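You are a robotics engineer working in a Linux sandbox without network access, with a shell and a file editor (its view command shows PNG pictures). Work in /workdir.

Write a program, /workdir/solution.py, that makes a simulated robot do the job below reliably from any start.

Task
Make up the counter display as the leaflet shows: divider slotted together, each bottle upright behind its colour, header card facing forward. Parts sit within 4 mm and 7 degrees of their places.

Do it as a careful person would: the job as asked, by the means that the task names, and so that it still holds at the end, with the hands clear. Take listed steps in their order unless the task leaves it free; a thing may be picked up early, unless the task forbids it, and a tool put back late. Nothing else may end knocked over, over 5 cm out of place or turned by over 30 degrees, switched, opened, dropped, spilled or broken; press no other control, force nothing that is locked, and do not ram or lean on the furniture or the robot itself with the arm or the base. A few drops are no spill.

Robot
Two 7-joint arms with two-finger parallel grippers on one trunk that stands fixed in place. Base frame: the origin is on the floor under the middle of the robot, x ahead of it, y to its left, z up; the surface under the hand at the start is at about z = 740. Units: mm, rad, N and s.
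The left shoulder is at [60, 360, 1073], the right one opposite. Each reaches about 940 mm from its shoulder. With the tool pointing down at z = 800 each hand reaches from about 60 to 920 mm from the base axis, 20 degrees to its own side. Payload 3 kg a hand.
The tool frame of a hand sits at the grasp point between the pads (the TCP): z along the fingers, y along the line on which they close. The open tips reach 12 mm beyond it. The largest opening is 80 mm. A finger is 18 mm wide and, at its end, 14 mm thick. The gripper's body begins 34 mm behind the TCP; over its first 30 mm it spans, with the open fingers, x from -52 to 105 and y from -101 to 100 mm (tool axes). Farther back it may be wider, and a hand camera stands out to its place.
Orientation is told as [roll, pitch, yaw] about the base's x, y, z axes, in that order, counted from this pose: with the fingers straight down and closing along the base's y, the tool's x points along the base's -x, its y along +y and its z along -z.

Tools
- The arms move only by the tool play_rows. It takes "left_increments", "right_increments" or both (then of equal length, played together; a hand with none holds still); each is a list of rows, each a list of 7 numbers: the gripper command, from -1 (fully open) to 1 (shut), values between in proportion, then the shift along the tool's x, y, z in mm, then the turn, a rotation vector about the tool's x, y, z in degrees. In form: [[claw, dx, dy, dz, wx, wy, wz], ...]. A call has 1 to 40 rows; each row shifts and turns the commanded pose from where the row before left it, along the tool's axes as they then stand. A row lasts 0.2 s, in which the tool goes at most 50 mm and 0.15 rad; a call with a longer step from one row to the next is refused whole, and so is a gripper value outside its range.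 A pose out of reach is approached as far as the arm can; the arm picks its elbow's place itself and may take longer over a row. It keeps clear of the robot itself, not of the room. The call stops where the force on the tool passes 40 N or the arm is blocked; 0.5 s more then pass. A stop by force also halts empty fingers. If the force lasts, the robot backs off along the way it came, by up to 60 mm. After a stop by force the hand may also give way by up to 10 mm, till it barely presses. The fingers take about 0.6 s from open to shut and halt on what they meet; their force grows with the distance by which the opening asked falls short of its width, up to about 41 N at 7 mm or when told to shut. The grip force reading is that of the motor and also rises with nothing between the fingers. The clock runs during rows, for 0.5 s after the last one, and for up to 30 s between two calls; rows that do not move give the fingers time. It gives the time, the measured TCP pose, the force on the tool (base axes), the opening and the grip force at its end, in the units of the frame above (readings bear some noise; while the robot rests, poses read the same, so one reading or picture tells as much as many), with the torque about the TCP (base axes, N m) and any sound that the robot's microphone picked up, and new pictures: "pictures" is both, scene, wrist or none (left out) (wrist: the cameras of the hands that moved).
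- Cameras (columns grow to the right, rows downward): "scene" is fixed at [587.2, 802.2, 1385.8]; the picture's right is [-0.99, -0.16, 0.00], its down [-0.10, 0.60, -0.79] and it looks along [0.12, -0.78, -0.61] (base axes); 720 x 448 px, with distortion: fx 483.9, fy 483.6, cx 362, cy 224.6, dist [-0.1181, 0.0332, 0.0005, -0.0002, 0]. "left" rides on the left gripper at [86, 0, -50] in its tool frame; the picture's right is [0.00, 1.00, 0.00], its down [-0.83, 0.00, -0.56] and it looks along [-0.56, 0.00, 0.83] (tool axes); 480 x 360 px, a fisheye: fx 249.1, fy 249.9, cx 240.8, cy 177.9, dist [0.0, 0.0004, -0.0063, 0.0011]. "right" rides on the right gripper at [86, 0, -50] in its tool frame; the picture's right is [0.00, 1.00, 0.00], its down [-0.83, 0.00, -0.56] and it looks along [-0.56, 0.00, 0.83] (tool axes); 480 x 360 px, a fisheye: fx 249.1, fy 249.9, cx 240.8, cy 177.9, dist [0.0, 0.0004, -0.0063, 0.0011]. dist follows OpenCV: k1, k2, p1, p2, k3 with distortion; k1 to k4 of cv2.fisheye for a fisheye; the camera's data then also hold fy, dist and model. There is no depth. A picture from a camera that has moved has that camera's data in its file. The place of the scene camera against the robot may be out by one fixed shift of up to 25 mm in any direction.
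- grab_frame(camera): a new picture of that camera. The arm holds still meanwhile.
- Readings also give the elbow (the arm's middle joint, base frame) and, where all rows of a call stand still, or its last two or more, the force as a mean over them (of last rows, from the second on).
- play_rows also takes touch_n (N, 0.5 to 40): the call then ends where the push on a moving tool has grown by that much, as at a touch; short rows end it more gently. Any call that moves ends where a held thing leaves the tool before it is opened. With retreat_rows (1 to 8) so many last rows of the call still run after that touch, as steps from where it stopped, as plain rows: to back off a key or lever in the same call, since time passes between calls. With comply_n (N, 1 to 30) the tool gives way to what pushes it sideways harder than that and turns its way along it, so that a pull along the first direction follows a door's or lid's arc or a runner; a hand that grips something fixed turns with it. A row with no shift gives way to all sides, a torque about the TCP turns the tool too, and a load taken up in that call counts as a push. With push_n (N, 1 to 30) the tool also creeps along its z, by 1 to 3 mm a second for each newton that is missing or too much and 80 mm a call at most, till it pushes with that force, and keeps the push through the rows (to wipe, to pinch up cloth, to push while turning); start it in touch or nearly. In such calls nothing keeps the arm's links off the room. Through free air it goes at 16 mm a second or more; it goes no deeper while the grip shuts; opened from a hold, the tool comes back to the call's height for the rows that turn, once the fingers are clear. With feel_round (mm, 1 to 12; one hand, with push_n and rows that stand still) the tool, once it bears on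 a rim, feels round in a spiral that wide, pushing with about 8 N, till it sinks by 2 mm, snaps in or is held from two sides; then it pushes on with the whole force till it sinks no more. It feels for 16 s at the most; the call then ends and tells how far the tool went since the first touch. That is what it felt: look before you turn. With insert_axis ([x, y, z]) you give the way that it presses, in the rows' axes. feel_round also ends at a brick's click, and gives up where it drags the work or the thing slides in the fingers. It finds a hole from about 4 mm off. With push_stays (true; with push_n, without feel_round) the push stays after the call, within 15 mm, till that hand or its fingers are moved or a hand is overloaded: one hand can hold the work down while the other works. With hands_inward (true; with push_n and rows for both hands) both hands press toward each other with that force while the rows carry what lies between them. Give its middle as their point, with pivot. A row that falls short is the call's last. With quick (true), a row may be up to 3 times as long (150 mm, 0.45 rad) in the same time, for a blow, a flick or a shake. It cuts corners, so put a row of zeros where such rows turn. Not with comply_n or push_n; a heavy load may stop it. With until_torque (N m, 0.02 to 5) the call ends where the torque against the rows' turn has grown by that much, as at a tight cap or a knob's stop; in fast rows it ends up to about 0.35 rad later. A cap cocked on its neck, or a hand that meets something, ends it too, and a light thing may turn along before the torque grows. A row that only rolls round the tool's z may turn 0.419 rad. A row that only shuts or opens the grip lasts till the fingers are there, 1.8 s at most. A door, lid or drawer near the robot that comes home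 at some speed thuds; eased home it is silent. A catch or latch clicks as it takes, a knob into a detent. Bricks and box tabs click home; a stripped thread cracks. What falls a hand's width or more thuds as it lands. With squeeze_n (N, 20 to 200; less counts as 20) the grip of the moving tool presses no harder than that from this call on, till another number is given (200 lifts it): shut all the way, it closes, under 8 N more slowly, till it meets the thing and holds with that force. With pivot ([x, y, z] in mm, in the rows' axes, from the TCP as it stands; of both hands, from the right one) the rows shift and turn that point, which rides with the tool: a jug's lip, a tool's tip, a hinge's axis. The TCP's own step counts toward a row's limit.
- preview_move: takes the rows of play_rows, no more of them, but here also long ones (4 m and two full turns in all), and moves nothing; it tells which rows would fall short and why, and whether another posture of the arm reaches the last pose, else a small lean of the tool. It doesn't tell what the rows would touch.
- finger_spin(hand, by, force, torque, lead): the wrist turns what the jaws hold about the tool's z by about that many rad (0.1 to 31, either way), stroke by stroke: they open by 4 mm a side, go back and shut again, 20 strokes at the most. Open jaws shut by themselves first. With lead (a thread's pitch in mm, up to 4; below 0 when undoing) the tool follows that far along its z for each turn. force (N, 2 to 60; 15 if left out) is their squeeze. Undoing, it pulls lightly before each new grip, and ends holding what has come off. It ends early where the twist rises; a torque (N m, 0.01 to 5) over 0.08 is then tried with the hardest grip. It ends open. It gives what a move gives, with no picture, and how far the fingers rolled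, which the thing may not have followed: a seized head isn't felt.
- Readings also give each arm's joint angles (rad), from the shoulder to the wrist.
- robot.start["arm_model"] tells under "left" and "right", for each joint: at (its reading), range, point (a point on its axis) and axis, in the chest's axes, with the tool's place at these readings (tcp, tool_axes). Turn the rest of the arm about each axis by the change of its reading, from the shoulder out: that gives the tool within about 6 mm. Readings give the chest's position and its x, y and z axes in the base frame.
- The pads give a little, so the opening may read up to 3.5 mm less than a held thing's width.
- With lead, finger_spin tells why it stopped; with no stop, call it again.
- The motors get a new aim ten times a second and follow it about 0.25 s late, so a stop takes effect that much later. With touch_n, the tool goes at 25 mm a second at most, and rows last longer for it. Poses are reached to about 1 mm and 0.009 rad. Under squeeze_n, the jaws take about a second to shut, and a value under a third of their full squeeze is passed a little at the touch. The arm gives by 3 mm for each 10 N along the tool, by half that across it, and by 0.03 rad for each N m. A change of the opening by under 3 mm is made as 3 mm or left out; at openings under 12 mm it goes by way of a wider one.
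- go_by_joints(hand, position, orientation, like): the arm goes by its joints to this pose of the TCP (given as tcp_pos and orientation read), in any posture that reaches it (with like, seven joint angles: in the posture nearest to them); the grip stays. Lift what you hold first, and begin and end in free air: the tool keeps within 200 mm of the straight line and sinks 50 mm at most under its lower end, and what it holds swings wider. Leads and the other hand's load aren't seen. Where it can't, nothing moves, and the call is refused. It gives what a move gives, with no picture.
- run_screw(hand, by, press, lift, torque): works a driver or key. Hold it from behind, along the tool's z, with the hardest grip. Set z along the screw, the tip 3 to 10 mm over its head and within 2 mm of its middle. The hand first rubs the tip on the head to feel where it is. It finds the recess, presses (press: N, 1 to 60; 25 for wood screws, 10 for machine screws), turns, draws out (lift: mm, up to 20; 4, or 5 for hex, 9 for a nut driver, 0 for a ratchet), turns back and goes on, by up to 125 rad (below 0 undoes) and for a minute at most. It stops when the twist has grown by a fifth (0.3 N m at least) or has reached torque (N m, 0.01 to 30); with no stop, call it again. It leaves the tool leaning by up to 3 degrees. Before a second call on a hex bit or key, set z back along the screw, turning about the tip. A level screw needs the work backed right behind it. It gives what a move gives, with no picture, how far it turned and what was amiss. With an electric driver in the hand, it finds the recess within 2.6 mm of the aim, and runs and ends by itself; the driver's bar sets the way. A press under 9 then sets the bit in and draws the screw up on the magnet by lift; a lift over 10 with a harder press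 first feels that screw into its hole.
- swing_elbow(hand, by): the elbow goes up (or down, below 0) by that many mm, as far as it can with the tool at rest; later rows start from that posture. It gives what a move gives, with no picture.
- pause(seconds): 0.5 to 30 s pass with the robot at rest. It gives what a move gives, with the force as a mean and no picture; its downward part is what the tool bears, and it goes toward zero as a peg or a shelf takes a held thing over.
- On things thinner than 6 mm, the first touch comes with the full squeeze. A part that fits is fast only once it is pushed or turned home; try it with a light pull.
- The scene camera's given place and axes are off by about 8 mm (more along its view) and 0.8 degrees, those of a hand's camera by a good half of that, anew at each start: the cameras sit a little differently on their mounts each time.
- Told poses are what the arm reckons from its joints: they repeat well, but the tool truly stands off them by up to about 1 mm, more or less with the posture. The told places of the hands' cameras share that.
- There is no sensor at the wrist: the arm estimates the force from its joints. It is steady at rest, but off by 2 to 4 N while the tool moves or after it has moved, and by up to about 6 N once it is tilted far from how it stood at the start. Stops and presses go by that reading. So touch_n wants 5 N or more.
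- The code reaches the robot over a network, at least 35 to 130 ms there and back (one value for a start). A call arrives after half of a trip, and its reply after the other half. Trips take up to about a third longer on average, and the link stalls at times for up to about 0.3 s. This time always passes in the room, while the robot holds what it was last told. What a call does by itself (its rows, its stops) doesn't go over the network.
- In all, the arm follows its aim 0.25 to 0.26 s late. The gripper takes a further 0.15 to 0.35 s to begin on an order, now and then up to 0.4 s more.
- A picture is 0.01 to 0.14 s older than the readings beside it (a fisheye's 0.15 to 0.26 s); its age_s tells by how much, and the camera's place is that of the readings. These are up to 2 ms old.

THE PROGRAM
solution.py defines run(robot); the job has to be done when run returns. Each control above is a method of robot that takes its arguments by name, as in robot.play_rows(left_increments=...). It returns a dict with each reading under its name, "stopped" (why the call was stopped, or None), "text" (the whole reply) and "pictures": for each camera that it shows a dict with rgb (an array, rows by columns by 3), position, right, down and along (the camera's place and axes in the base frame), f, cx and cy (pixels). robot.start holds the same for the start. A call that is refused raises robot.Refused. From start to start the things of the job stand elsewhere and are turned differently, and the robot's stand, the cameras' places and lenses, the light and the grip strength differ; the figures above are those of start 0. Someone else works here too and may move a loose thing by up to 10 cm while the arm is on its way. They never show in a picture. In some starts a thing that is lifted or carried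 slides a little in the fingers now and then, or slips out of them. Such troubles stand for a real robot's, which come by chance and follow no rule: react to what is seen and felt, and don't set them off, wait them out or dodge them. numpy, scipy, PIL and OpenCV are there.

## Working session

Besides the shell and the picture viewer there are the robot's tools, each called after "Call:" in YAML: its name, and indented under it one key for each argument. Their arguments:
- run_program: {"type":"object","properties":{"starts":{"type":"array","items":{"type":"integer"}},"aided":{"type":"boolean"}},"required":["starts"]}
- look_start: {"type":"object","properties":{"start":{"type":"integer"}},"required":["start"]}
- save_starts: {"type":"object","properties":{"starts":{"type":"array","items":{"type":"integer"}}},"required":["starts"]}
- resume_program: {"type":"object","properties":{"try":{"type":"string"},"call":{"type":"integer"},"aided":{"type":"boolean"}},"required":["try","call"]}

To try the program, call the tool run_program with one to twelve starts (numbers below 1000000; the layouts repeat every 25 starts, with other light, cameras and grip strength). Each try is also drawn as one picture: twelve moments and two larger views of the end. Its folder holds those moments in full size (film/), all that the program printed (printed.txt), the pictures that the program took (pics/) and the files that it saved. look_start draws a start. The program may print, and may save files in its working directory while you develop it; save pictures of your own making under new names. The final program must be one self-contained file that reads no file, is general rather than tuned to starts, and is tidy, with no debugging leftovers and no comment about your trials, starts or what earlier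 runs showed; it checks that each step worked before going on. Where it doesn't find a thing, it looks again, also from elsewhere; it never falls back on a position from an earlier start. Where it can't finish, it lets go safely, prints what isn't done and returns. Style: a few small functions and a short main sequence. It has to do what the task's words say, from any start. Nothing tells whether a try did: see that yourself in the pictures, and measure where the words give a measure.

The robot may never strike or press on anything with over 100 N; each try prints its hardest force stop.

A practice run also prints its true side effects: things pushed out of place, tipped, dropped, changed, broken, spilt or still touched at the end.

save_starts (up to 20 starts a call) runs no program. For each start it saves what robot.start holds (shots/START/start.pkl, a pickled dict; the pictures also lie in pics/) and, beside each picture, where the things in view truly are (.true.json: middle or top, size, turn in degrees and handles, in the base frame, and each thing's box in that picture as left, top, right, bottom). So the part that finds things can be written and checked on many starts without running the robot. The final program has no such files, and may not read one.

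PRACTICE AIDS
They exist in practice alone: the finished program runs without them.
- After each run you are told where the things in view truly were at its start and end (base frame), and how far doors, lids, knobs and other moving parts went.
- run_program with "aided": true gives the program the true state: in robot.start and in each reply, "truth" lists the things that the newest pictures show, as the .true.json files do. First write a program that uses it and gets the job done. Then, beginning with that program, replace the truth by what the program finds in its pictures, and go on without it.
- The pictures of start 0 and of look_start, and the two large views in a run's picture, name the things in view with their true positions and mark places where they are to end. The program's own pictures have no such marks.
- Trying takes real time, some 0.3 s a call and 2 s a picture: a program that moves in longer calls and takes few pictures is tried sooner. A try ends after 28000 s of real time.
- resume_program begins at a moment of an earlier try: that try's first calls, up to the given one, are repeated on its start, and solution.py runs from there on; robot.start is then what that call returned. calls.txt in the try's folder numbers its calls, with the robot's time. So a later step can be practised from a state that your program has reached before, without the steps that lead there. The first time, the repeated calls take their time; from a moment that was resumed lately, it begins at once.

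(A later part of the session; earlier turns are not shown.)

```bash
cd /workdir && ls && wc -l src/*.py && cat src/p1_geom.py src/p2_shapes.py
```

```text
ba0.py
build.py
cal10.pkl
cal4.npy
core.py
dev.py
ed.py
ex1.py
ex2.py
ex3.py
ex4.py
ex5.py
ex6.py
harness.txt
lg
lib0.py
lib1.py
mont.py
pics
rect.py
replay.py
rp.py
runs
shots
solution.py
src
start0
summ.py
t1.py
t2.py
t3.py
t4.py
t5.py
t6.py
t7.py
t_a.py
t_b.py
t_c.py
tr.py
v
  132 src/p1_geom.py
   67 src/p2_shapes.py
  217 src/p3_vision.py
  139 src/p4_arm.py
  175 src/p5_plan.py
  232 src/p6_find.py
  326 src/p7_job.py
 1288 total
"""Makes up the counter display: divider, bottles behind their colours, header card.

Lengths are in mm and angles in degrees. Poses are 4 x 4 matrices. A hand's frame sits at its TCP
with z up along the wrist, y along the closing line and the camera on its -x side. A thing's frame
sits at the middle of its underside, with x along its length and its front toward -y.
"""
import itertools

import cv2
import numpy as np
from scipy.ndimage import uniform_filter1d
from scipy.optimize import least_squares
from scipy.spatial.transform import Rotation

TABLE = 740.0
X, Y, Z, ROLL, PITCH, YAW = range(6)
ON_TABLE = (X, Y, YAW)


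# ---------------------------------------------------------------- geometry

def pose(x=0.0, y=0.0, z=0.0, roll=0.0, pitch=0.0, yaw=0.0):
    matrix = np.eye(4)
    matrix[:3, :3] = Rotation.from_euler('xyz', [roll, pitch, yaw], degrees=True).as_matrix()
    matrix[:3, 3] = x, y, z
    return matrix


def numbers(matrix):
    """The arguments of pose() that give this matrix."""
    return np.r_[matrix[:3, 3], Rotation.from_matrix(matrix[:3, :3]).as_euler('xyz', degrees=True)]


def inverse(matrix):
    return np.linalg.inv(matrix)


def apply(matrix, points):
    return np.asarray(points, float) @ matrix[:3, :3].T + matrix[:3, 3]


def wrap(angle):
    return (angle + 180) % 360 - 180


def at_height(matrix, height):
    return pose(z=height - matrix[2, 3]) @ matrix


def grid(*axes):
    return np.stack(np.meshgrid(*axes, indexing='ij'), -1).reshape(-1, len(axes)).astype(float)


def ring(radius, height, count=12):
    angles = np.arange(count) * 2 * np.pi / count
    return np.c_[radius * np.cos(angles), radius * np.sin(angles), np.full(count, height)]


class Blocks:
    """A rigid shape made of blocks, each given as (x0, x1, y0, y1, z0, z1)."""

    def __init__(self, *blocks):
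        limits = np.array(blocks, float).reshape(-1, 3, 2)
        self.low, self.high = limits.min(2), limits.max(2)
        self.points, self.tangents = self._edges()
        self.half_length = self.high[:, 0].max()

    def _edges(self, spacing=2.5):
        points, tangents = [], []
        for low, high, axis in ((*block, axis) for block in zip(self.low, self.high) for axis in range(3)):
            count = max(int((high[axis] - low[axis]) / spacing), 3)
            along = low[axis] + (np.arange(count) + 0.5) * (high[axis] - low[axis]) / count
            across = [k for k in range(3) if k != axis]
            nudges = np.insert(grid([-0.1, 0.1], [-0.1, 0.1]), axis, 0, 1)
            for corner in grid(*zip(low[across], high[across])):
                line = np.insert(np.tile(corner, (count, 1)), axis, along, 1)
                is_crease = sum(self.depth(line + nudge) > 0 for nudge in nudges) % 2 == 1
                points.append(line[is_crease])
                tangents.append(np.tile(np.eye(3)[axis], (is_crease.sum(), 1)))
        return np.concatenate(points), np.concatenate(tangents)

    def depth(self, points):
        """How far each point lies inside the shape (below 0: outside)."""
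        return np.minimum(points[..., None, :] - self.low, self.high - points[..., None, :]).min(-1).max(-1)

    def hides(self, eye, points, margin=-0.1):
        rays = (points - eye)[:, None, :] + 1e-9
        first, second = (self.low - margin - eye) / rays, (self.high + margin - eye) / rays
        enter, leave = np.minimum(first, second).max(2), np.maximum(first, second).min(2)
        return ((enter < leave) & (enter < 1) & (leave > 0)).any(1)

    def outline(self, eye):
        seen = ~self.hides(eye, self.points)
        return self.points[seen], self.tangents[seen]


class Lathe:
    """A round shape given by its profile of (radius, height) and the circles that show on it."""

    def __init__(self, profile, circles):
        self.profile = np.array(profile, float)
        self.circles = circles
        self.points = np.concatenate([ring(radius, height, 8) for radius, height in self.profile])

    def hides(self, eye, points, margin=-0.3):
        heights = np.arange(0.5, self.profile[-1, 1], 1.5)
        radii = np.interp(heights, self.profile[:, 1], self.profile[:, 0]) + margin
        rays = points - eye
        share = (heights - eye[2]) / (rays[:, 2:] + 1e-9)
        off_axis = np.hypot(eye[0] + share * rays[:, :1], eye[1] + share * rays[:, 1:2])
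        return ((off_axis < radii) & (share > 0) & (share < 1)).any(1)

    def outline(self, eye):
        points, tangents = [], []
        bearing, distance = np.arctan2(eye[1], eye[0]), np.hypot(eye[0], eye[1])
        for (r0, z0), (r1, z1) in zip(self.profile, self.profile[1:]):
            share = np.arange(1, z1 - z0 - 0.5, 1.5)[:, None] / max(z1 - z0, 1)
            cosine = (r0 + (r1 - r0) / max(z1 - z0, 1) * (eye[2] - z0)) / distance
            for side in (-1, 1) if abs(cosine) < 1 else ():
                angle = bearing + side * np.arccos(cosine)
                foot, top = (np.array([r * np.cos(angle), r * np.sin(angle), z]) for r, z in ((r0, z0), (r1, z1)))
                points.append(foot + share * (top - foot))
                tangents.append(np.tile((top - foot) / np.linalg.norm(top - foot), (len(share), 1)))
        for radius, height in self.circles:
            circle = ring(radius, height, int(4 * radius))
            points.append(circle)
            tangents.append(np.cross([0, 0, 1 / radius], circle))
        points, tangents = np.concatenate(points), np.concatenate(tangents)
        seen = ~self.hides(eye, points)
        return points[seen], tangents[seen]


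# ---------------------------------------------------------------- the things and the hand

BOX = Blocks((-92.5, 92.5, -50.5, 50.5, 0, 4), (-92.5, 92.5, -50.5, -47.5, 0, 50), (-92.5, 92.5, 40.5, 43.5, 0, 50),
             (-92.5, -89.5, -50.5, 50.5, 0, 50), (89.5, 92.5, -50.5, 50.5, 0, 50), (-89.5, 89.5, 47.5, 50.5, 0, 62))
FLOOR, RIM, MIDLINE, PITCH_OF_CELLS, POCKET = 4.0, 50.0, -3.5, 45.3, 45.5
COLUMNS = PITCH_OF_CELLS * np.array([-1.5, -0.5, 0.5, 1.5])
ROWS = MIDLINE + 22.75, MIDLINE - 22.75

SLOTS = -110, -55, 0, 55, 110
STAND = Blocks((-30, 30, -130, 130, 0, 8),
               *((-30, 30, y + side * 1.8, y + side * 9.5, 8, 24) for y in SLOTS for side in (-1, 1)))
SHORT = Blocks((-43, 43, -1.5, 1.5, 29, 58), (-43, -2, -1.5, 1.5, 0, 58), (2, 43, -1.5, 1.5, 0, 58))
LONG = Blocks((-88.5, 88.5, -1.5, 1.5, 0, 29),
              *((x0, x1, -1.5, 1.5, 0, 58) for x0, x1 in ((-88.5, -47.3), (-43.3, -2), (2, 43.3), (47.3, 88.5))))
HEADER = Blocks((-88.5, 88.5, -1.5, 1.5, 0, 170))
BOTTLE = Lathe([(18, 0), (20, 3), (20, 71), (18.5, 77), (14.4, 81.5), (14.4, 97), (5.8, 97.1), (2.3, 114)],
               [(19.5, 2.5), (20.2, 20.7), (20.2, 56.7), (14.4, 97), (5.8, 97.2), (2.3, 114)])
COLOURS = 'pink', 'white', 'orange', 'blue'
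BOTTLE_COLOURS = *COLOURS, 'purple'

# Where each part stands in the stand, where it belongs in the box, and where the hand holds it.
CARDS = {'short strip 1': SHORT, 'short strip 2': SHORT, 'short strip 3': SHORT, 'long strip': LONG, 'header': HEADER}
PLACES = {'long strip': pose(0, MIDLINE, FLOOR), 'header': pose(0, POCKET, FLOOR),
          'short strip 1': pose(0, MIDLINE, FLOOR, yaw=90),
          'short strip 2': pose(-PITCH_OF_CELLS, MIDLINE, FLOOR, yaw=90),
          'short strip 3': pose(PITCH_OF_CELLS, MIDLINE, FLOOR, yaw=90)}
GRIPS = {SHORT: pose(21, 0, 47), LONG: pose(56, 0, 47), HEADER: pose(-40, 0, 155), BOTTLE: pose(0, 0, 93.5)}

# The header stands too close behind the long strip for the hand. Slid aside, it rests with one corner on the table.
HEADER_ASIDE = pose(-30, SLOTS[4], 8, pitch=-3.3) @ pose(-50)

# The room that a hand needs on its way down, and the room that the box needs while it is slid.
HAND_ROOM = Blocks((-32, 32, -112, 112, 31, 400), (-44, 44, -112, 112, 42, 400), (0, 63, -34, 34, 42, 400),
                   (-116, 0, -31, 31, 30, 400), (-19, 19, -48, 48, -14, 400))
BOX_ROOM = Blocks((-104, 104, -62, 62, -200, 400))
LOAD_ROOMS = {SHORT: Blocks((-60, 60, -17, 17, -15, 70)), LONG: Blocks((-105, 105, -17, 17, -15, 70)),
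              HEADER: Blocks((-105, 105, -17, 17, -15, 180)), BOTTLE: Blocks((-34, 34, -34, 34, -12, 120))}


def hand_in_view(gap):
    """What a hand's own camera sees of it at this opening: the palm and the fingers."""
    half = gap / 2
    fingers = [(-width, width, side * half, side * (half + thick), low, high) for side in (-1, 1)
               for width, thick, low, high in ((10, 16, -12, 8), (11, 22, 8, 16), (12, 30, 16, 34))]
    return Blocks((-20, 20, -101, 101, 34, 105), *fingers)


def border(half_length, half_width, height):
    return np.r_[grid(np.arange(-half_length, half_length + 1, 8), [-half_width, half_width], [height]),
                 grid([-half_length, half_length], np.arange(-half_width, half_width + 1, 8), [height])]


# Colour patterns: (colour, weight, points at one height). The box's yellow counts as orange.
BOX_PATTERN = [*(('orange', 0.5, grid(np.arange(-84, 85, 8), np.arange(-42, 43, 7), [z])) for z in (5, 45)),
               *(('orange', -0.5, border(104, 62, z)) for z in (5, 45))]
STAND_PATTERN = [('brown', 0.5, grid(np.arange(-24, 25, 8), np.arange(-124, 101, 8), [5])),
                 ('brown', -0.5, border(42, 142, 5)),
                 ('brown', 0.2, grid(np.arange(-36, 37, 8), SLOTS[:3], [55])),
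                 ('brown', 0.15, grid(np.arange(-80, 81, 8), SLOTS[3:4], [55])),
                 ('orange', 0.15, grid(np.arange(-80, 81, 8), SLOTS[4:], [75]))]


def bottle_pattern(colour):
    return [(colour, 0.5, ring(13, 66)), (colour, 0.4, ring(9, 88)), ('white', 0.1, ring(2, 104)),
            (colour, -0.6, ring(30, 66, 24)), (colour, -0.6, ring(24, 104, 24))]
```

```bash
cd /workdir && cat src/p3_vision.py src/p4_arm.py
```

```text
# ---------------------------------------------------------------- seeing

HUES = {'table': (-0.095, 0.02), 'white': (0.0, 0.015), 'brown': (0.075, 0.115), 'orange': (0.09, 0.215),
        'pink': (0.13, 0.02), 'purple': (0.10, -0.11), 'blue': (-0.13, -0.18)}


def hue_of(rgb):
    red, green, blue = np.moveaxis(rgb, -1, 0)
    return np.stack([red - green, (red + green) / 2 - blue], -1) / (red + green + blue + 20)[..., None]


class View:
    """A picture of a hand's fisheye camera, with the camera's corrected pose."""

    def __init__(self, picture, mount, blockers):
        self.lens = picture
        self.told = np.eye(4)
        self.told[:3] = np.transpose([picture[key] for key in ('right', 'down', 'along', 'position')])
        self.camera = self.told @ mount
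        self.blockers, self.erased = blockers, []
        self.rgb = picture['rgb'].astype(np.float32)
        self.smooth = cv2.GaussianBlur(self.rgb, (0, 0), 0.6)
        hues = hue_of(self.smooth)
        self.warmth = np.tanh((hues @ np.float32([1.5, 1]) - 0.04) / 0.2)
        nearest = np.linalg.norm(hues[:, :, None] - np.float32(list(HUES.values())), axis=3).argmin(2)
        self.masks = {name: np.float32(nearest == index) for index, name in enumerate(HUES)}
        self.masks['white'] *= self.smooth.mean(2) > 0.75 * np.median(self.smooth)

    def project(self, points, camera=None):
        x, y, z = apply(inverse(self.camera if camera is None else camera), points).T
        radius = np.hypot(x, y) + 1e-9
        angle = np.arctan2(radius, z)
        scale = angle * np.polyval([*self.lens['dist'][::-1], 1], np.minimum(angle, 1.3) ** 2) / radius
        return np.c_[self.lens['cx'] + self.lens['f'] * x * scale, self.lens['cy'] + self.lens['fy'] * y * scale]

    def sees(self, points, blockers=()):
        pixels = self.project(points)
        rows, columns = self.rgb.shape[:2]
        seen = ((pixels > 4) & (pixels < (columns - 5, rows - 5))).all(1)
        seen &= np.linalg.norm(pixels - (columns / 2, rows / 2), axis=1) < 0.53 * columns
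        for shape, place in (*self.blockers, *blockers):
            local = inverse(place)
            seen[seen] = ~shape.hides(apply(local, self.camera[:3, 3]), apply(local, points[seen]), 0.7)
        return seen

    def erase(self, shape, place):
        """Takes a thing that has been found out of the colour masks, so that it isn't taken for another."""
        hull = cv2.convexHull(np.int32(self.project(apply(place, shape.points)).clip(-999, 999)))
        for mask in self.masks.values():
            cv2.fillConvexPoly(mask, hull, 0)
            cv2.polylines(mask, [hull], True, 0, 5)
        self.erased.append((shape, place))

    def outline(self, shape, place, blockers=()):
        """The points of the shape's edges that this view shows and their directions, in the shape's frame."""
        points, tangents = shape.outline(apply(inverse(place), self.camera[:3, 3]))
        seen = self.sees(apply(place, points), blockers)
        return points[seen], tangents[seen]


def sample(image, pixels):
    pixels = pixels.astype(np.float32)
    return cv2.remap(image, pixels[..., 0], pixels[..., 1], cv2.INTER_LINEAR, borderMode=cv2.BORDER_REPLICATE)


def silhouette(view, shape, place, points, tangents):
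    """Those edge points that have the shape on one side only, directed so that it is always the same side."""
    eye = apply(inverse(place), view.camera[:3, 3])
    side = np.cross(tangents, points - eye)
    side *= 0.5 / (np.linalg.norm(side, axis=1, keepdims=True) + 1e-9)
    left, right = (shape.hides(eye, eye + 9 * (points + sign * side - eye)) for sign in (1, -1))
    return points[left != right], (tangents * np.where(left, -1, 1)[:, None])[left != right]


def edge_profiles(view, shape, place, free, blockers, width, by_colour):
    """Edge strength across each visible edge point, how far each free number moves it across, and its direction.

    With by_colour, only the border between a yellow or brown shape and its background counts.
    """
    points, tangents = view.outline(shape, place, blockers)
    if by_colour:
        points, tangents = silhouette(view, shape, place, points, tangents)
    if len(points) < 12:
        return None
    pixels = view.project(apply(place, points))
    along = view.project(apply(place, points + tangents)) - pixels
    normals = along[:, ::-1] * (1, -1) / (np.linalg.norm(along, axis=1, keepdims=True) + 1e-9)
    nudges = [view.project(apply(shifted(place, [axis], 0.1), points)) for axis in free]
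    slopes = np.transpose([((nudged - pixels) * normals).sum(1) / 0.1 for nudged in nudges])
    across = pixels[:, None] + np.arange(-width - 0.5, width + 0.6, 0.25)[:, None] * normals[:, None]
    if by_colour:
        warmth = sample(view.warmth, across)
        contrast = np.maximum(warmth[:, :-4] - warmth[:, 4:], 0)
    else:
        colours = sample(view.smooth, across)
        change = uniform_filter1d(colours[:, 4:] - colours[:, :-4], 3, axis=0)
        contrast = np.linalg.norm(change, axis=2) / (np.linalg.norm(colours[:, 2:-2], axis=2) + 40)
    return contrast / (contrast + 0.1), slopes, tangents


def shifted(place, axes, amounts):
    change = np.zeros(6)
    change[list(axes)] = amounts
    return place @ pose(*change)


def search_edges(view, shape, place, spans, blockers=(), by_colour=False):
    """The pose within the spans (a dict by axis) at which the shape's edges lie best on those of the picture."""
    width = 30
    found = edge_profiles(view, shape, place, spans, blockers, width, by_colour)
    if found is None:
        return place
    strength, slopes, _ = (each[::1 + len(found[0]) // 250] for each in found)
    strength = strength - uniform_filter1d(strength, 29, axis=1)
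    limits = np.array(list(spans.values()), float)
    steps = np.maximum(1 / (np.percentile(np.abs(slopes), 80, axis=0) + 1e-6), limits / 14)
    trials = grid(*(np.arange(-count, count + 1) for count in limits // steps)) * steps
    columns = np.clip(np.rint((trials @ slopes.T + width) * 4).astype(int), 0, 8 * width)
    return shifted(place, spans, trials[strength[np.arange(len(slopes)), columns].sum(1).argmax()])


def fit(view, shape, place, free, blockers=(), by_colour=False):
    """Fits the free numbers of the pose to the picture. Gives the pose and the share of edges that match."""
    for tolerance in (8, 6, 4, 2, 1) if by_colour else (1.2, 0.9, 0.7, 0.5, 0.5):
        width = int(2 + 2 * tolerance)
        found = edge_profiles(view, shape, place, free, blockers, width, by_colour)
        if found is None:
            return place, 0.0
        strength, slopes, _ = found
        offsets = np.arange(1 - 4 * width, 4 * width) / 4
        before, here, after = strength[:, :-2], strength[:, 1:-1], strength[:, 2:]
        appeal = here * (here >= before) * (here > after) * np.exp(-0.5 * (offsets / (2 * tolerance)) ** 2)
        best = np.arange(len(here)), appeal.argmax(1)
        error = offsets[best[1]] + ((after - before) / (8 * (2 * here - before - after) + 1e-9))[best].clip(-0.2, 0.2)
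        weighted = slopes.T * appeal[best] / (1 + (error / tolerance) ** 2)
        place = shifted(place, free, np.linalg.solve(weighted @ slopes + 0.02 * np.eye(len(free)), weighted @ error))
    return place, float(np.mean((np.abs(error) < 0.9) & (appeal[best] > 0.15)))


def agreement(view, shape, place, blockers):
    """How well the picture bears out a yellow or brown thing at this pose, along its worse direction (0 to 1)."""
    shares = []
    for by_colour in (False, True):
        found = edge_profiles(view, shape, place, [X], blockers, 4, by_colour)
        if found is None:
            return 0.0
        strength, _, tangents = found
        near, far = strength[:, 11:22].max(1), strength.max(1) * 0.8 if by_colour else strength[:, [10, 22]].mean(1)
        matched = near > np.maximum(far, 0.2)
        shares.append(min((matched[along].sum() + 2) / (along.sum() + 4) for along in np.abs(tangents.T[:2]) > 0.9))
    return float(np.mean(shares))


def calibrate(sightings, box):
    """The camera's mounting error and the box's pose that best explain the sightings, and the mean misfit in pixels.

    A sighting is a view, points of the box and the pixels at which that view shows them.
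    """
    def misfit(guess):
        mount, place = pose(*guess[:6]), pose(*guess[6:8], TABLE, yaw=guess[8])
        errors = [view.project(apply(place, points), view.told @ mount) - pixels for view, points, pixels in sightings]
        return np.r_[np.concatenate(errors).ravel(), guess[:3] * 0.4, guess[3:6] * 4]

    result = least_squares(misfit, np.r_[np.zeros(6), numbers(box)[[X, Y, YAW]]], loss='cauchy', f_scale=0.5)
    return pose(*result.x[:6]), pose(*result.x[6:8], TABLE, yaw=result.x[8]), float(np.abs(result.fun).mean())


class Plan:
    """The colours that the views show over a patch of the table, as maps by colour and height."""

    def __init__(self, views, low, high, step):
        self.views, self.step = views, step
        self.xs, self.ys = (np.arange(a, b, step) for a, b in zip(low, high))
        self.pixels, self.maps = {}, {}

    def layer(self, colour, height):
        shape = len(self.xs), len(self.ys)
        if height not in self.pixels:
            points = grid(self.xs, self.ys, [TABLE + height])
            self.pixels[height] = [(view.project(points).reshape(*shape, 2), view.sees(points, view.erased).reshape(shape))
                                   for view in self.views]
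        if (colour, height) not in self.maps:
            votes = sum(sample(view.masks[colour], pixels) * seen
                        for view, (pixels, seen) in zip(self.views, self.pixels[height]))
            voters = sum(seen for _, seen in self.pixels[height])
            self.maps[colour, height] = np.float32(votes / np.maximum(voters, min(len(self.views), 1.5)))
        return self.maps[colour, height]

    def scores(self, pattern, yaw):
        """How well the pattern, a list of (colour, weight, points at one height), fits at each place."""
        total = 0
        for colour, weight, points in pattern:
            cells = np.rint(apply(pose(yaw=yaw), points)[:, :2] / self.step).astype(int)
            half = np.abs(cells).max()
            kernel = np.zeros((2 * half + 1, 2 * half + 1), np.float32)
            np.add.at(kernel, tuple((cells + half).T), weight / len(cells))
            total += cv2.filter2D(self.layer(colour, points[0, 2]), -1, kernel, borderType=cv2.BORDER_CONSTANT)
        margin = int(30 / self.step)
        return np.pad(total[margin:-margin, margin:-margin], margin)

    def best(self, pattern, yaws):
        """The pose on the table at which the pattern fits best, and its score."""
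        scores = np.array([self.scores(pattern, yaw) for yaw in yaws])
        turn, row, column = np.unravel_index(scores.argmax(), scores.shape)
        return pose(self.xs[row], self.ys[column], TABLE, yaw=yaws[turn]), float(scores.max())

    def bottles(self, least):
        """The upright bottles on the patch as (score, colour, position), best first."""
        scores = np.array([self.scores(bottle_pattern(colour), 0) for colour in BOTTLE_COLOURS])
        found = []
        while scores.max() > least:
            kind, row, column = np.unravel_index(scores.argmax(), scores.shape)
            found.append((float(scores.max()), BOTTLE_COLOURS[kind], np.array([self.xs[row], self.ys[column]], float)))
            scores[:, np.hypot(self.xs[:, None] - self.xs[row], self.ys - self.ys[column]) < 38] = 0
        return found


# ---------------------------------------------------------------- moving

class Unfinished(Exception):
    """A step that could not be done."""


class Setback(Exception):
    """Something that calls for another attempt at a step."""


class Arm:
    """One arm with its gripper, its camera and what it holds."""

    def __init__(self, robot, side):
        self.robot, self.side, self.other = robot, side, None
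        self.outward = 1 if side == 'left' else -1
        self.shoulder = np.array([60, 360 * self.outward, 1073])
        self.aside = pose(400, 500 * self.outward, 1060)
        self.mount = np.eye(4)
        self.claw = -1.0
        self.load = self.in_hand = None
        self.glances = itertools.cycle((0, 30, -30))
        self.read(robot.start)
        self.aim = self.pose

    def read(self, reply):
        self.pose = pose(*reply[self.side + '_tcp_pos'], *np.degrees(reply[self.side + '_orientation']))
        self.gap = reply[self.side + '_finger_gap']

    def bearing(self, hands):
        return np.degrees(np.arctan2(hands[..., 1, 3] - self.shoulder[1], hands[..., 0, 3] - self.shoulder[0]))

    def twist(self, hands):
        """How far the wrist is turned from the middle of its range at these hand poses."""
        yaw = np.degrees(np.arctan2(-hands[..., 0, 1], hands[..., 1, 1]))
        return wrap(yaw - self.bearing(hands) + 45 * self.outward)

    def strain(self, hands):
        """How far these hand poses lie beyond the arm's comfortable reach and twist (0 where they don't)."""
        to_shoulder = self.shoulder - hands[..., :3, 3] - 207 * hands[..., :3, 2]
        axial = (to_shoulder * hands[..., :3, 2]).sum(-1)
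        radial = np.sqrt((to_shoulder ** 2).sum(-1) - axial ** 2)
        return np.maximum(np.hypot(axial, radial - 88) - 700, 0) + np.maximum(np.abs(self.twist(hands)) - 155, 0)

    def within_reach(self, hand):
        """The nearest pose to this one that the arm takes comfortably."""
        hand = hand.copy()
        for _ in range(150):
            twist = self.twist(hand)
            hand[:3, :3] = pose(yaw=np.clip(twist, -154, 154) - twist)[:3, :3] @ hand[:3, :3]
            if self.strain(hand) == 0:
                break
            hand[:2, 3] += (self.shoulder[:2] - hand[:2, 3]) * 0.004
        return hand

    def way(self, start, end, step):
        """Poses from start to end, with the wrist turning the way round that its range allows."""
        first, last = (np.r_[numbers(hand)[:5], self.twist(hand) + self.bearing(hand) - 45 * self.outward]
                       for hand in (start, end))
        count = max(np.linalg.norm((last - first)[:3]) / step, np.abs(last - first)[3:].sum() / min(8, step / 2), 1)
        return [pose(*each) for each in np.linspace(first, last, int(np.ceil(count)) + 1)[1:]]

    def move(self, *targets, step=40, **options):
        """Moves through the targets in straight lines. Tells whether it got there without a stop."""
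        path = [self.aim]
        for target in targets:
            path += self.way(path[-1], target, step)
        for first in range(0, len(path) - 1, 40):
            piece, rows = path[first:first + 41], []
            for before, after in zip(piece, piece[1:]):
                change = inverse(before) @ after
                turn = Rotation.from_matrix(change[:3, :3]).as_rotvec(degrees=True)
                rows.append([self.claw, *(np.r_[change[:3, 3], turn] * (-1, 1, -1, -1, 1, -1)).tolist()])
            reply = self.robot.play_rows(**{self.side + '_increments': rows}, **options)
            self.read(reply)
            error = numbers(inverse(piece[-1]) @ self.pose)
            astray = bool(reply['stopped']) or np.abs(error * (1, 1, 1, 3, 3, 3)).max() > 3.5
            self.aim = self.pose if astray else piece[-1] @ pose(*0.25 * error)
            log(' ', self.side[0], numbers(piece[-1]), 'e', error, 'g', self.gap, 'F', reply[self.side + '_ft_force'], reply['stopped'] or ('ASTRAY' if astray else ''))  #D
            if self.load and self.claw == 1 and self.gap < 1.5:
                self.load = None
                raise Setback(f'something slipped out of the {self.side} hand')
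            if astray:
                return False
        return True

    def go(self, *targets, step=40):
        """A move through free air, which has to arrive."""
        if not any(self.move(*targets[-1 if attempt else 0:], step=step) for attempt in range(2)):
            raise Unfinished(f'the {self.side} arm is held up')

    def open(self, gap):
        if self.claw != 1 - gap / 40:
            self.claw = 1 - gap / 40
            self.move(self.aim)

    def rise(self, height, step=40):
        if self.aim[2, 3] < height - 2:
            self.go(self.within_reach(at_height(self.aim, height)), step=step)

    def is_near(self, target):
        """Whether the target lies just about straight above or below the hand."""
        offset = np.abs(target - self.aim)
        return offset[:2, 3].max() < 8 and offset[:3, :3].max() < 0.1

    def travel(self, target):
        """Goes up, over everything on the table, and down to the target, with the other arm out of the way."""
        if target is not self.aside:
            self.other.park()
        height = {None: 960, BOTTLE: 970, HEADER: 1035}.get(self.load, 990)
        step = 40 if self.load is None else 30
        if self.is_near(target):
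            return self.go(target, step=step)
        self.rise(height, step)
        above = self.within_reach(at_height(target, max(height, target[2, 3])))
        if self.load is None and np.abs(self.aim - above)[:3, :3].max() > 0.2:
            for leaning in [hand for hand in (self.aim, above) if hand[2, 2] < 0.998]:
                self.go(self.within_reach(pose(*leaning[:3, 3], yaw=numbers(leaning)[YAW])))
        self.go(above, step=step)
        if not np.allclose(above, target, atol=0.5):
            self.go(target, step=step)

    def park(self):
        if np.linalg.norm((self.pose - self.aside)[:3, 3]) > 10:
            self.travel(self.aside)

    def look(self):
        self.robot.pause(seconds=0.5)
        picture = self.robot.grab_frame(camera=self.side)['pictures'][self.side]
        return View(picture, self.mount, [(hand_in_view(self.gap), self.pose)])

    def carried(self):
        return [(self.load, self.pose @ self.in_hand)] if self.load else []

    def holding(self, place):
        """The hand pose at which the load has this pose."""
        return place @ inverse(self.in_hand)
```

```bash
cd /workdir && cat src/p5_plan.py src/p6_find.py
```

```text
# ---------------------------------------------------------------- what is where

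class Holder:
    """The box or the stand: its pose, and the poses in its frame of the parts that are in it."""

    def __init__(self, name, shape, pattern):
        self.name, self.shape, self.pattern = name, shape, pattern
        self.place = self.home = self.settled = None
        self.parts, self.pulled = {}, False

    def contents(self, but=None):
        return [(CARDS.get(name, BOTTLE), self.place @ local) for name, local in self.parts.items() if name != but]

    def things(self, but=None):
        return [(self.shape, self.place)] * (self is not but) + self.contents(but)


class Bottle:
    def __init__(self, colour, position):
        self.colour, self.place = colour, pose(*position, TABLE)


class Scene:
    """What is known of the table."""

    def __init__(self):
        self.box, self.stand = Holder('box', BOX, BOX_PATTERN), Holder('stand', STAND, STAND_PATTERN)
        self.stand.parts = {name: pose(0, y, 8) for name, y in zip(CARDS, SLOTS)}
        self.bottles, self.misses = [], []
        self.labels = self.spots = None

    def missing(self, colour):
        """How many bottles of this colour are neither in the box nor known to stand on the table."""
        placed = [self.labels[cell[1]] for cell in self.box.parts if cell not in CARDS]
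        return len(ROWS) - (placed + [bottle.colour for bottle in self.bottles]).count(colour)

    def loose(self, but=None):
        return [(BOTTLE, bottle.place) for bottle in self.bottles if bottle is not but]

    def things(self, but=None):
        """Everything as (shape, pose) pairs, but for one holder, part or bottle."""
        return self.box.things(but) + self.stand.things(but) + self.loose(but)


def cloud(things):
    """Points that stand for these (shape, pose) pairs as obstacles."""
    return np.concatenate([np.empty((0, 3)), *(apply(place, shape.points[::1 if shape is BOTTLE else 5])
                                               for shape, place in things)])


def crowding(room, places, obstacles):
    """How deep the obstacle points reach into the room at each of these poses."""
    centres = places[..., :2, 3].reshape(-1, 2)
    near = obstacles[((obstacles[:, :2] > centres.min(0) - 190) & (obstacles[:, :2] < centres.max(0) + 190)).all(1)]
    local = (near - places[..., None, :3, 3]) @ places[..., :3, :3]
    return room.depth(local).max(-1, initial=0)


def trouble(arm, hands, obstacles, lift=0):
    """0 for hand poses that the arm reaches, also that much higher, without touching anything."""
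    hands = np.asarray(hands)
    low_enough = obstacles[obstacles[:, 2] > hands[..., 2, 3].min() - 45]
    return np.maximum(arm.strain(hands), arm.strain(pose(z=lift) @ hands)) + crowding(HAND_ROOM, hands, low_enough)


def low_way(arm, scene, target):
    """Hand poses that take the load to the target, rising no sooner and no higher than the things in its way ask."""
    obstacles, height = cloud(scene.things()), arm.aim[2, 3]
    level = np.array([arm.aim, *arm.way(arm.aim, at_height(target, height), 25)])
    way = [arm.aim]
    for index in range(1, len(level)):
        for height in np.arange(height, 1060, 10):
            ahead = np.array([at_height(hand, height) for hand in level[index - 1:index + 2]])
            loads = ahead @ arm.in_hand
            if (apply(loads[0], arm.load.points)[:, 2].min() > TABLE + 8 and crowding(HAND_ROOM, ahead, obstacles).max() == 0
                    and crowding(LOAD_ROOMS[arm.load], loads, obstacles).max() == 0):
                break
        if index == len(level) - 1:
            height = max(height, target[2, 3])
        way += [at_height(way[-1], height)] * int(height > way[-1][2, 3] + 1) + [at_height(level[index], height)]
    return [arm.within_reach(hand) for hand in way[1:]] + [target]


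def card_places(name):
    """The poses in the box that will do for this card."""
    return [PLACES[name]] if name == 'header' else [PLACES[name], PLACES[name] @ pose(yaw=180)]


def cell_places(row, column):
    """The poses of a bottle in a cell that put the fingers between its neighbours, the camera in front first."""
    return [pose(COLUMNS[column], ROWS[row], FLOOR, yaw=yaw) for yaw in (45, 135, -45, -135)]


def jobs_at_box(scene, left, right):
    """For each arm, the hand poses in the box's frame that it still needs, as groups of equally good choices."""
    cards = [[place @ GRIPS[CARDS[name]] for place in (card_places(name) * 2)[:2]] for name in CARDS if name not in scene.box.parts]
    cells = [[place @ GRIPS[BOTTLE] for place in cell_places(row, column)[:2]] for row in (0, 1) for column in (0, 3)]
    return (left, np.array(cards), 120), (right, np.array(cells), 130)


def between(start, end, count=7):
    first, last = numbers(start), numbers(end)
    last[YAW] = first[YAW] + wrap(last[YAW] - first[YAW])
    return np.array([pose(*each) for each in np.linspace(first, last, count)])


WALL_GRIPS = [pose(x, y, z, yaw=yaw + turn) for turn in (0, 180) for x, y, z, yaw in (
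    *((x, -49, 47, 0) for x in COLUMNS[[1, 2, 0, 3]]), *((x, y, 47, 90) for x in (-91, 91) for y in ROWS),
    *((x, 49, 63, 0) for x in COLUMNS))]


def box_drag(arms, start, end, obstacles):
    """An arm and a grip on a wall by which the box can be slid from start to end, or None."""
    way = between(start, end)
    squeezed = crowding(BOX_ROOM, way, obstacles)
    if squeezed.max() > squeezed[0] + 1:
        return None
    for grip, arm in itertools.product(WALL_GRIPS, arms):
        hands = way @ grip
        if np.ptp(arm.twist(hands)) < 180 and arm.strain(hands).max() == 0 and trouble(arm, hands, obstacles, 130).max() == 0:
            return arm, grip
    return None


def plan_box(scene, left, right, obstacles):
    """The least move of the box after which both arms have reach and room to fill it.

    Gives the trouble that remains, the box's pose, and the arm and grip that slide it there (none: it stays).
    """
    needs, free = jobs_at_box(scene, left, right), [arm for arm in (left, right) if not arm.load]
    start = scene.box.place
    x, y, _, _, _, yaw = numbers(start)
    front = cloud([(BOX, scene.box.home), (STAND, scene.stand.home), *scene.loose()])[:, 0].min() - 40

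    def remaining(box):
        return (sum(trouble(arm, box @ hands, obstacles, lift).min(1).max() for arm, hands, lift in needs)
                + max(front - apply(box, BOX.points[::20])[:, 0].min(), 0))

    best, least = (start, ()), remaining(start) - 4
    moves = grid(np.arange(-260, 21, 10), np.arange(-200, 201, 10), np.arange(-90, 91, 15))
    efforts = (np.hypot(*moves.T[:2]) + 0.8 * np.abs(moves[:, 2])) / 40
    for effort, (dx, dy, turn) in zip(np.sort(efforts), moves[efforts.argsort()]):
        if effort >= least:
            break
        if max(np.hypot(x + dx - arm.shoulder[0], y + dy - arm.shoulder[1]) for arm in (left, right)) > 800:
            continue
        box = pose(x + dx, y + dy, TABLE, yaw=yaw + turn)
        if effort + sum(arm.strain(box @ hands).min(1).max() for arm, hands, _ in needs) < least:
            cost = effort + remaining(box)
            if cost < least and (drag := box_drag(free, start, box, obstacles)):
                best, least = (box, drag), cost
    log('plan', numbers(best[0] @ inverse(pose(x, y, TABLE)))[5] - yaw, (best[0] - start)[:2, 3], remaining(best[0]))  #D
    return remaining(best[0]), *best


def plan_stand(stand, left):
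    """Where the stand has to be, drawn along its length, for the left arm to reach all that is in it."""
    grips = np.array([place @ GRIPS[HEADER] for place in (pose(0, SLOTS[4], 8), HEADER_ASIDE)])
    for pull in (0, *range(20, 220, 10)):
        place = stand.place @ pose(y=-pull)
        if left.strain(pose(z=120) @ place @ grips).max() <= (0 if pull else 5):
            break
    return place


def bottle_grip(arm, place, obstacles):
    """The best hand pose for a bottle that stands here: upright if in reach, else leaning toward the robot."""
    options = []
    for lean in range(0, 60, 5):
        height = 81.5 + 12 * np.cos(np.radians(lean)) + 9 * np.sin(np.radians(lean))
        for turn in (0, 30, -30, 60, -60, 90, -90) if lean == 0 else (180, 165, 195, 150, 210):
            options.append(pose(*place[:2, 3], TABLE + height, pitch=lean, yaw=arm.bearing(place) + turn))
    return options[trouble(arm, options, obstacles, 50).argmin()]


# ---------------------------------------------------------------- finding things

def over(arm, place, height, turn=0):
    """A pose from which the arm's camera looks down on this place."""
    return arm.within_reach(pose(*place[:2, 3], height, yaw=numbers(place)[YAW] + turn))


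def facing(arm, place):
    """This place, turned along the arm's bearing."""
    return pose(*place[:3, 3], yaw=arm.bearing(place))


def apart(first, second):
    return np.linalg.norm((first - second)[:3, 3])


def locate(view, shape, place, blockers, free=ON_TABLE):
    """Fits a yellow or brown thing that stands near this pose. Gives the pose and how well its outline matches."""
    place = search_edges(view, shape, place, {X: 14, Y: 14, YAW: 4}, blockers, by_colour=True)
    place, quality = fit(view, shape, place, free, blockers, by_colour=True)
    return fit(view, shape, place, free, blockers)[0], quality


def reach(arm, scene, hand):
    """Takes the hand to this pose, keeping what it carries low over the table."""
    if arm.load and not arm.is_near(hand):
        arm.other.park()
        arm.go(*low_way(arm, scene, hand), step=25)
    else:
        arm.travel(hand)


def look_round(arm):
    """Views that cover the arm's half of the table."""
    views, turn = [], next(arm.glances)
    arm.open(80)
    for x, y in ((480, 330), (720, 330), (720, 100), (480, 100)):
        arm.travel(pose(x, y * arm.outward, 1080, yaw=turn))
        views.append(arm.look())
    return views


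def whole_table(views):
    return Plan(views, (280, -640), (1060, 660), 5)


def erase(views, things):
    for view, thing in itertools.product(views, things):
        view.erase(*thing)


def list_bottles(scene, views):
    """Notes the loose bottles that these views show, the clearest of each colour."""
    scene.bottles = []
    for score, colour, position in whole_table(views).bottles(0.33):
        bottle = Bottle(colour, position)
        if scene.missing(colour) and sum(apart(bottle.place, miss) < 25 for miss in scene.misses) < 2:
            scene.bottles.append(bottle)
            log('  bottle', colour, position, score)  #D


def survey(left, right, scene):
    """Finds the stand, the box and the bottles, and calibrates both cameras on the box."""
    views = {arm: look_round(arm) for arm in (left, right)}
    all_views = views[left] + views[right]
    for holder in (scene.stand, scene.box):
        holder.place, score = whole_table(all_views).best(holder.pattern, np.arange(-180, 180, 4))
        log(holder.name, numbers(holder.place), score)  #D
        if score < 0.35:
            raise Setback(f'the {holder.name} is not in sight')
        erase(all_views, holder.things())
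    list_bottles(scene, all_views)
    first, second = (calibrate_camera(arm, scene, views[arm]) for arm in (right, left))
    if abs(numbers(inverse(first) @ second)[YAW]) > 90:
        raise Setback("the box's front can't be told from its back")
    list_bottles(scene, all_views)
    if any(scene.missing(colour) for colour in COLOURS):
        find_bottles(right, scene)
    if len(scene.bottles) < 2:
        raise Setback('the bottles are not in sight')
    search(left, scene, scene.stand)
    scene.box.home, scene.stand.home = scene.box.place, scene.stand.place
    positions = np.array([bottle.place[:2, 3] for bottle in scene.bottles])
    scene.spots = grid(*(np.arange(low, high, 15) for low, high in zip(positions.min(0), positions.max(0))))


def sight_box(views, box, blockers):
    """Fits the box in view after view, each time from what the earlier ones have shown.

    Gives the summed quality of the sightings, the camera's mounting error, the box's pose and the misfit.
    """
    mount, misfit, sightings, qualities = np.eye(4), np.inf, {}, {}
    for view in views * 2:
        view.camera = view.told @ mount
        seen, qualities[view] = locate(view, BOX, box, blockers, range(6))
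        points = view.outline(BOX, seen, blockers)[0][::4]
        sightings.pop(view, None)
        if qualities[view] > 0.8 and len(points) > 60:
            sightings[view] = view, points, view.project(apply(seen, points))
            mount, box, misfit = calibrate(list(sightings.values()), box)
    log('sight', np.array(list(qualities.values())), len(sightings))  #D
    return sum(qualities[view] for view in sightings), mount, box, misfit


def calibrate_camera(arm, scene, far_views):
    """Looks at the box from four sides to learn how the camera sits. Gives the box's pose, the right way round."""
    box, views = scene.box, []
    blockers = scene.things(but=box)
    for turn, side, height in ((100, 35, 890), (35, -35, 1040), (-35, 35, 890), (-100, -35, 1040)):
        hand = arm.within_reach(facing(arm, box.place) @ pose(z=height - TABLE, yaw=turn * arm.outward) @ pose(y=side))
        if crowding(HAND_ROOM, hand, cloud(blockers)) > 0:
            hand[2, 3] = 940
        arm.travel(hand)
        views.append(arm.look())
    views = sorted(views, key=lambda view: -view.told[2, 3]) + far_views
    quality, mount, place, misfit = max((sight_box(views, box.place @ pose(yaw=turn), blockers) for turn in (0, 180)),
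                                        key=lambda result: result[0])
    log('mount', numbers(mount), 'box', numbers(place), quality, misfit)  #D
    if quality < 4 or misfit > 1:
        raise Setback(f"the {arm.side} camera's pictures of the box don't agree")
    arm.mount, box.place = mount, place
    for view in views:
        view.camera = view.told @ mount
    return place


def measure(arm, scene, holder, view, place):
    """Where the view shows the box or the stand near this pose, and how sure that is."""
    holder.place, before = place, holder.place
    blockers = scene.things(but=holder) + arm.carried()
    holder.place = before
    place, _ = locate(view, holder.shape, place, blockers)
    return place, agreement(view, holder.shape, place, blockers)


def search(arm, scene, holder):
    """Looks for the box or the stand from high up, all round the place where it was last seen."""
    views, (x, y, _, _, _, yaw) = [], numbers(holder.place)
    for turn in (0, 50, -50, 100, -100):
        arm.travel(over(arm, facing(arm, holder.place), 1060, turn))
        views.append(arm.look())
        views[-1].blockers += arm.carried()
        erase(views[-1:], (scene.stand if holder is scene.box else scene.box).things())
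        patch = Plan(views, (x - 260, y - 260), (x + 260, y + 260), 4)
        guesses = holder.place, patch.best(holder.pattern, yaw + np.arange(-45, 46, 3))[0]
        place, sureness = max((measure(arm, scene, holder, views[-1], guess) for guess in guesses), key=lambda seen: seen[1])
        log('search', holder.name, numbers(place)[[0, 1, 5]], sureness)  #D
        if sureness > 0.65:
            holder.place = place
            return
    raise Unfinished(f'the {holder.name} is not in sight')


def confirm(arm, scene, holder, hand):
    """Goes to this hand pose and measures the box or the stand from there. Gives the view."""
    for doubt in (0.55, 0):
        reach(arm, scene, hand)
        view, expected = arm.look(), holder.place
        place, sureness = measure(arm, scene, holder, view, expected)
        log('confirm', holder.name, numbers(place)[[0, 1, 5]], 'moved', numbers(inverse(expected) @ place)[[0, 1, 5]], sureness)  #D
        if sureness >= doubt and apart(place, expected) < 7:
            holder.place = place
            return view
        search(arm, scene, holder)
        if apart(holder.place, expected) > 5:
            break
    raise Setback(f'the {holder.name} is not where it was')


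def find_card(arm, scene, holder, name, hand, spans):
    """Measures a card in the box or the stand from this hand pose. Tells whether it is there."""
    view = confirm(arm, scene, holder, hand)
    shape, blockers = CARDS[name], scene.things(but=name)
    place = search_edges(view, shape, holder.place @ holder.parts[name], spans, blockers)
    place, quality = fit(view, shape, place, sorted({X, Y, *spans}), blockers)
    log('find_card', name, numbers(inverse(holder.place) @ place), quality)  #D
    if quality > 0.45:
        place = shifted(place, [X], -np.clip((inverse(holder.place @ holder.parts[name]) @ place)[0, 3], -1, 1))
        holder.parts[name] = inverse(holder.place) @ place
    return quality > 0.45


def read_labels(arms, scene):
    """The colours on the box's front, from its -x end."""
    patches = [grid(x + np.arange(-12, 13, 3), [-51.5], np.arange(33, 42, 2)) for x in COLUMNS]
    hues = [np.empty((0, 2))] * len(patches)
    for turn in (0, 35, -35, 60, -60):
        hand = scene.box.place @ pose(y=-50, yaw=90 + turn) @ pose(-60, 0, 200)
        arm = min(arms, key=lambda arm: arm.strain(hand))
        view = confirm(arm, scene, scene.box, arm.within_reach(hand))
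        for index, patch in enumerate(patches):
            points = apply(scene.box.place, patch)
            points = points[view.sees(points, scene.things())]
            if len(points):
                hues[index] = np.r_[hues[index], hue_of(sample(view.smooth, view.project(points)[None])[0])]
        if min(map(len, hues)) > 15:
            seen = [np.median(each, axis=0) for each in hues]
            log('labels', np.array(seen).ravel() * 100)  #D
            return min(itertools.permutations(COLOURS),
                       key=lambda order: np.square(np.subtract(seen, [HUES[colour] for colour in order])).sum())
    raise Unfinished("the colours on the box can't be read")


def find_bottles(arm, scene):
    """Looks over the table anew for the loose bottles."""
    views = look_round(arm)
    erase(views, scene.box.things() + scene.stand.things())
    list_bottles(scene, views)


def find_bottle(arm, scene, bottle, hand):
    """Measures a loose bottle from this hand pose."""
    arm.travel(hand)
    view, xy = arm.look(), bottle.place[:2, 3]
    near = [position for _, colour, position in Plan([view], xy - 80, xy + 80, 2).bottles(0.25)
            if colour == bottle.colour and np.linalg.norm(position - xy) < 25]
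    log('find_bottle', bottle.colour, xy, Plan([view], xy - 80, xy + 80, 2).bottles(0.2))  #D
    if near:
        blockers = scene.things(but=bottle)
        place = pose(*near[0], TABLE, yaw=numbers(hand)[YAW]) @ pose(7)
        for span in (12, 4):
            place = search_edges(view, BOTTLE, place, {X: span, Y: 5}, blockers)
        place, quality = fit(view, BOTTLE, place, (X, Y), blockers)
        log('   at', place[:2, 3], quality)  #D
        if quality > 0.4:
            bottle.place = place
            return
    scene.misses.append(bottle.place)
    find_bottles(arm, scene)
    raise Setback(f'a {bottle.colour} bottle is not where it was')
```

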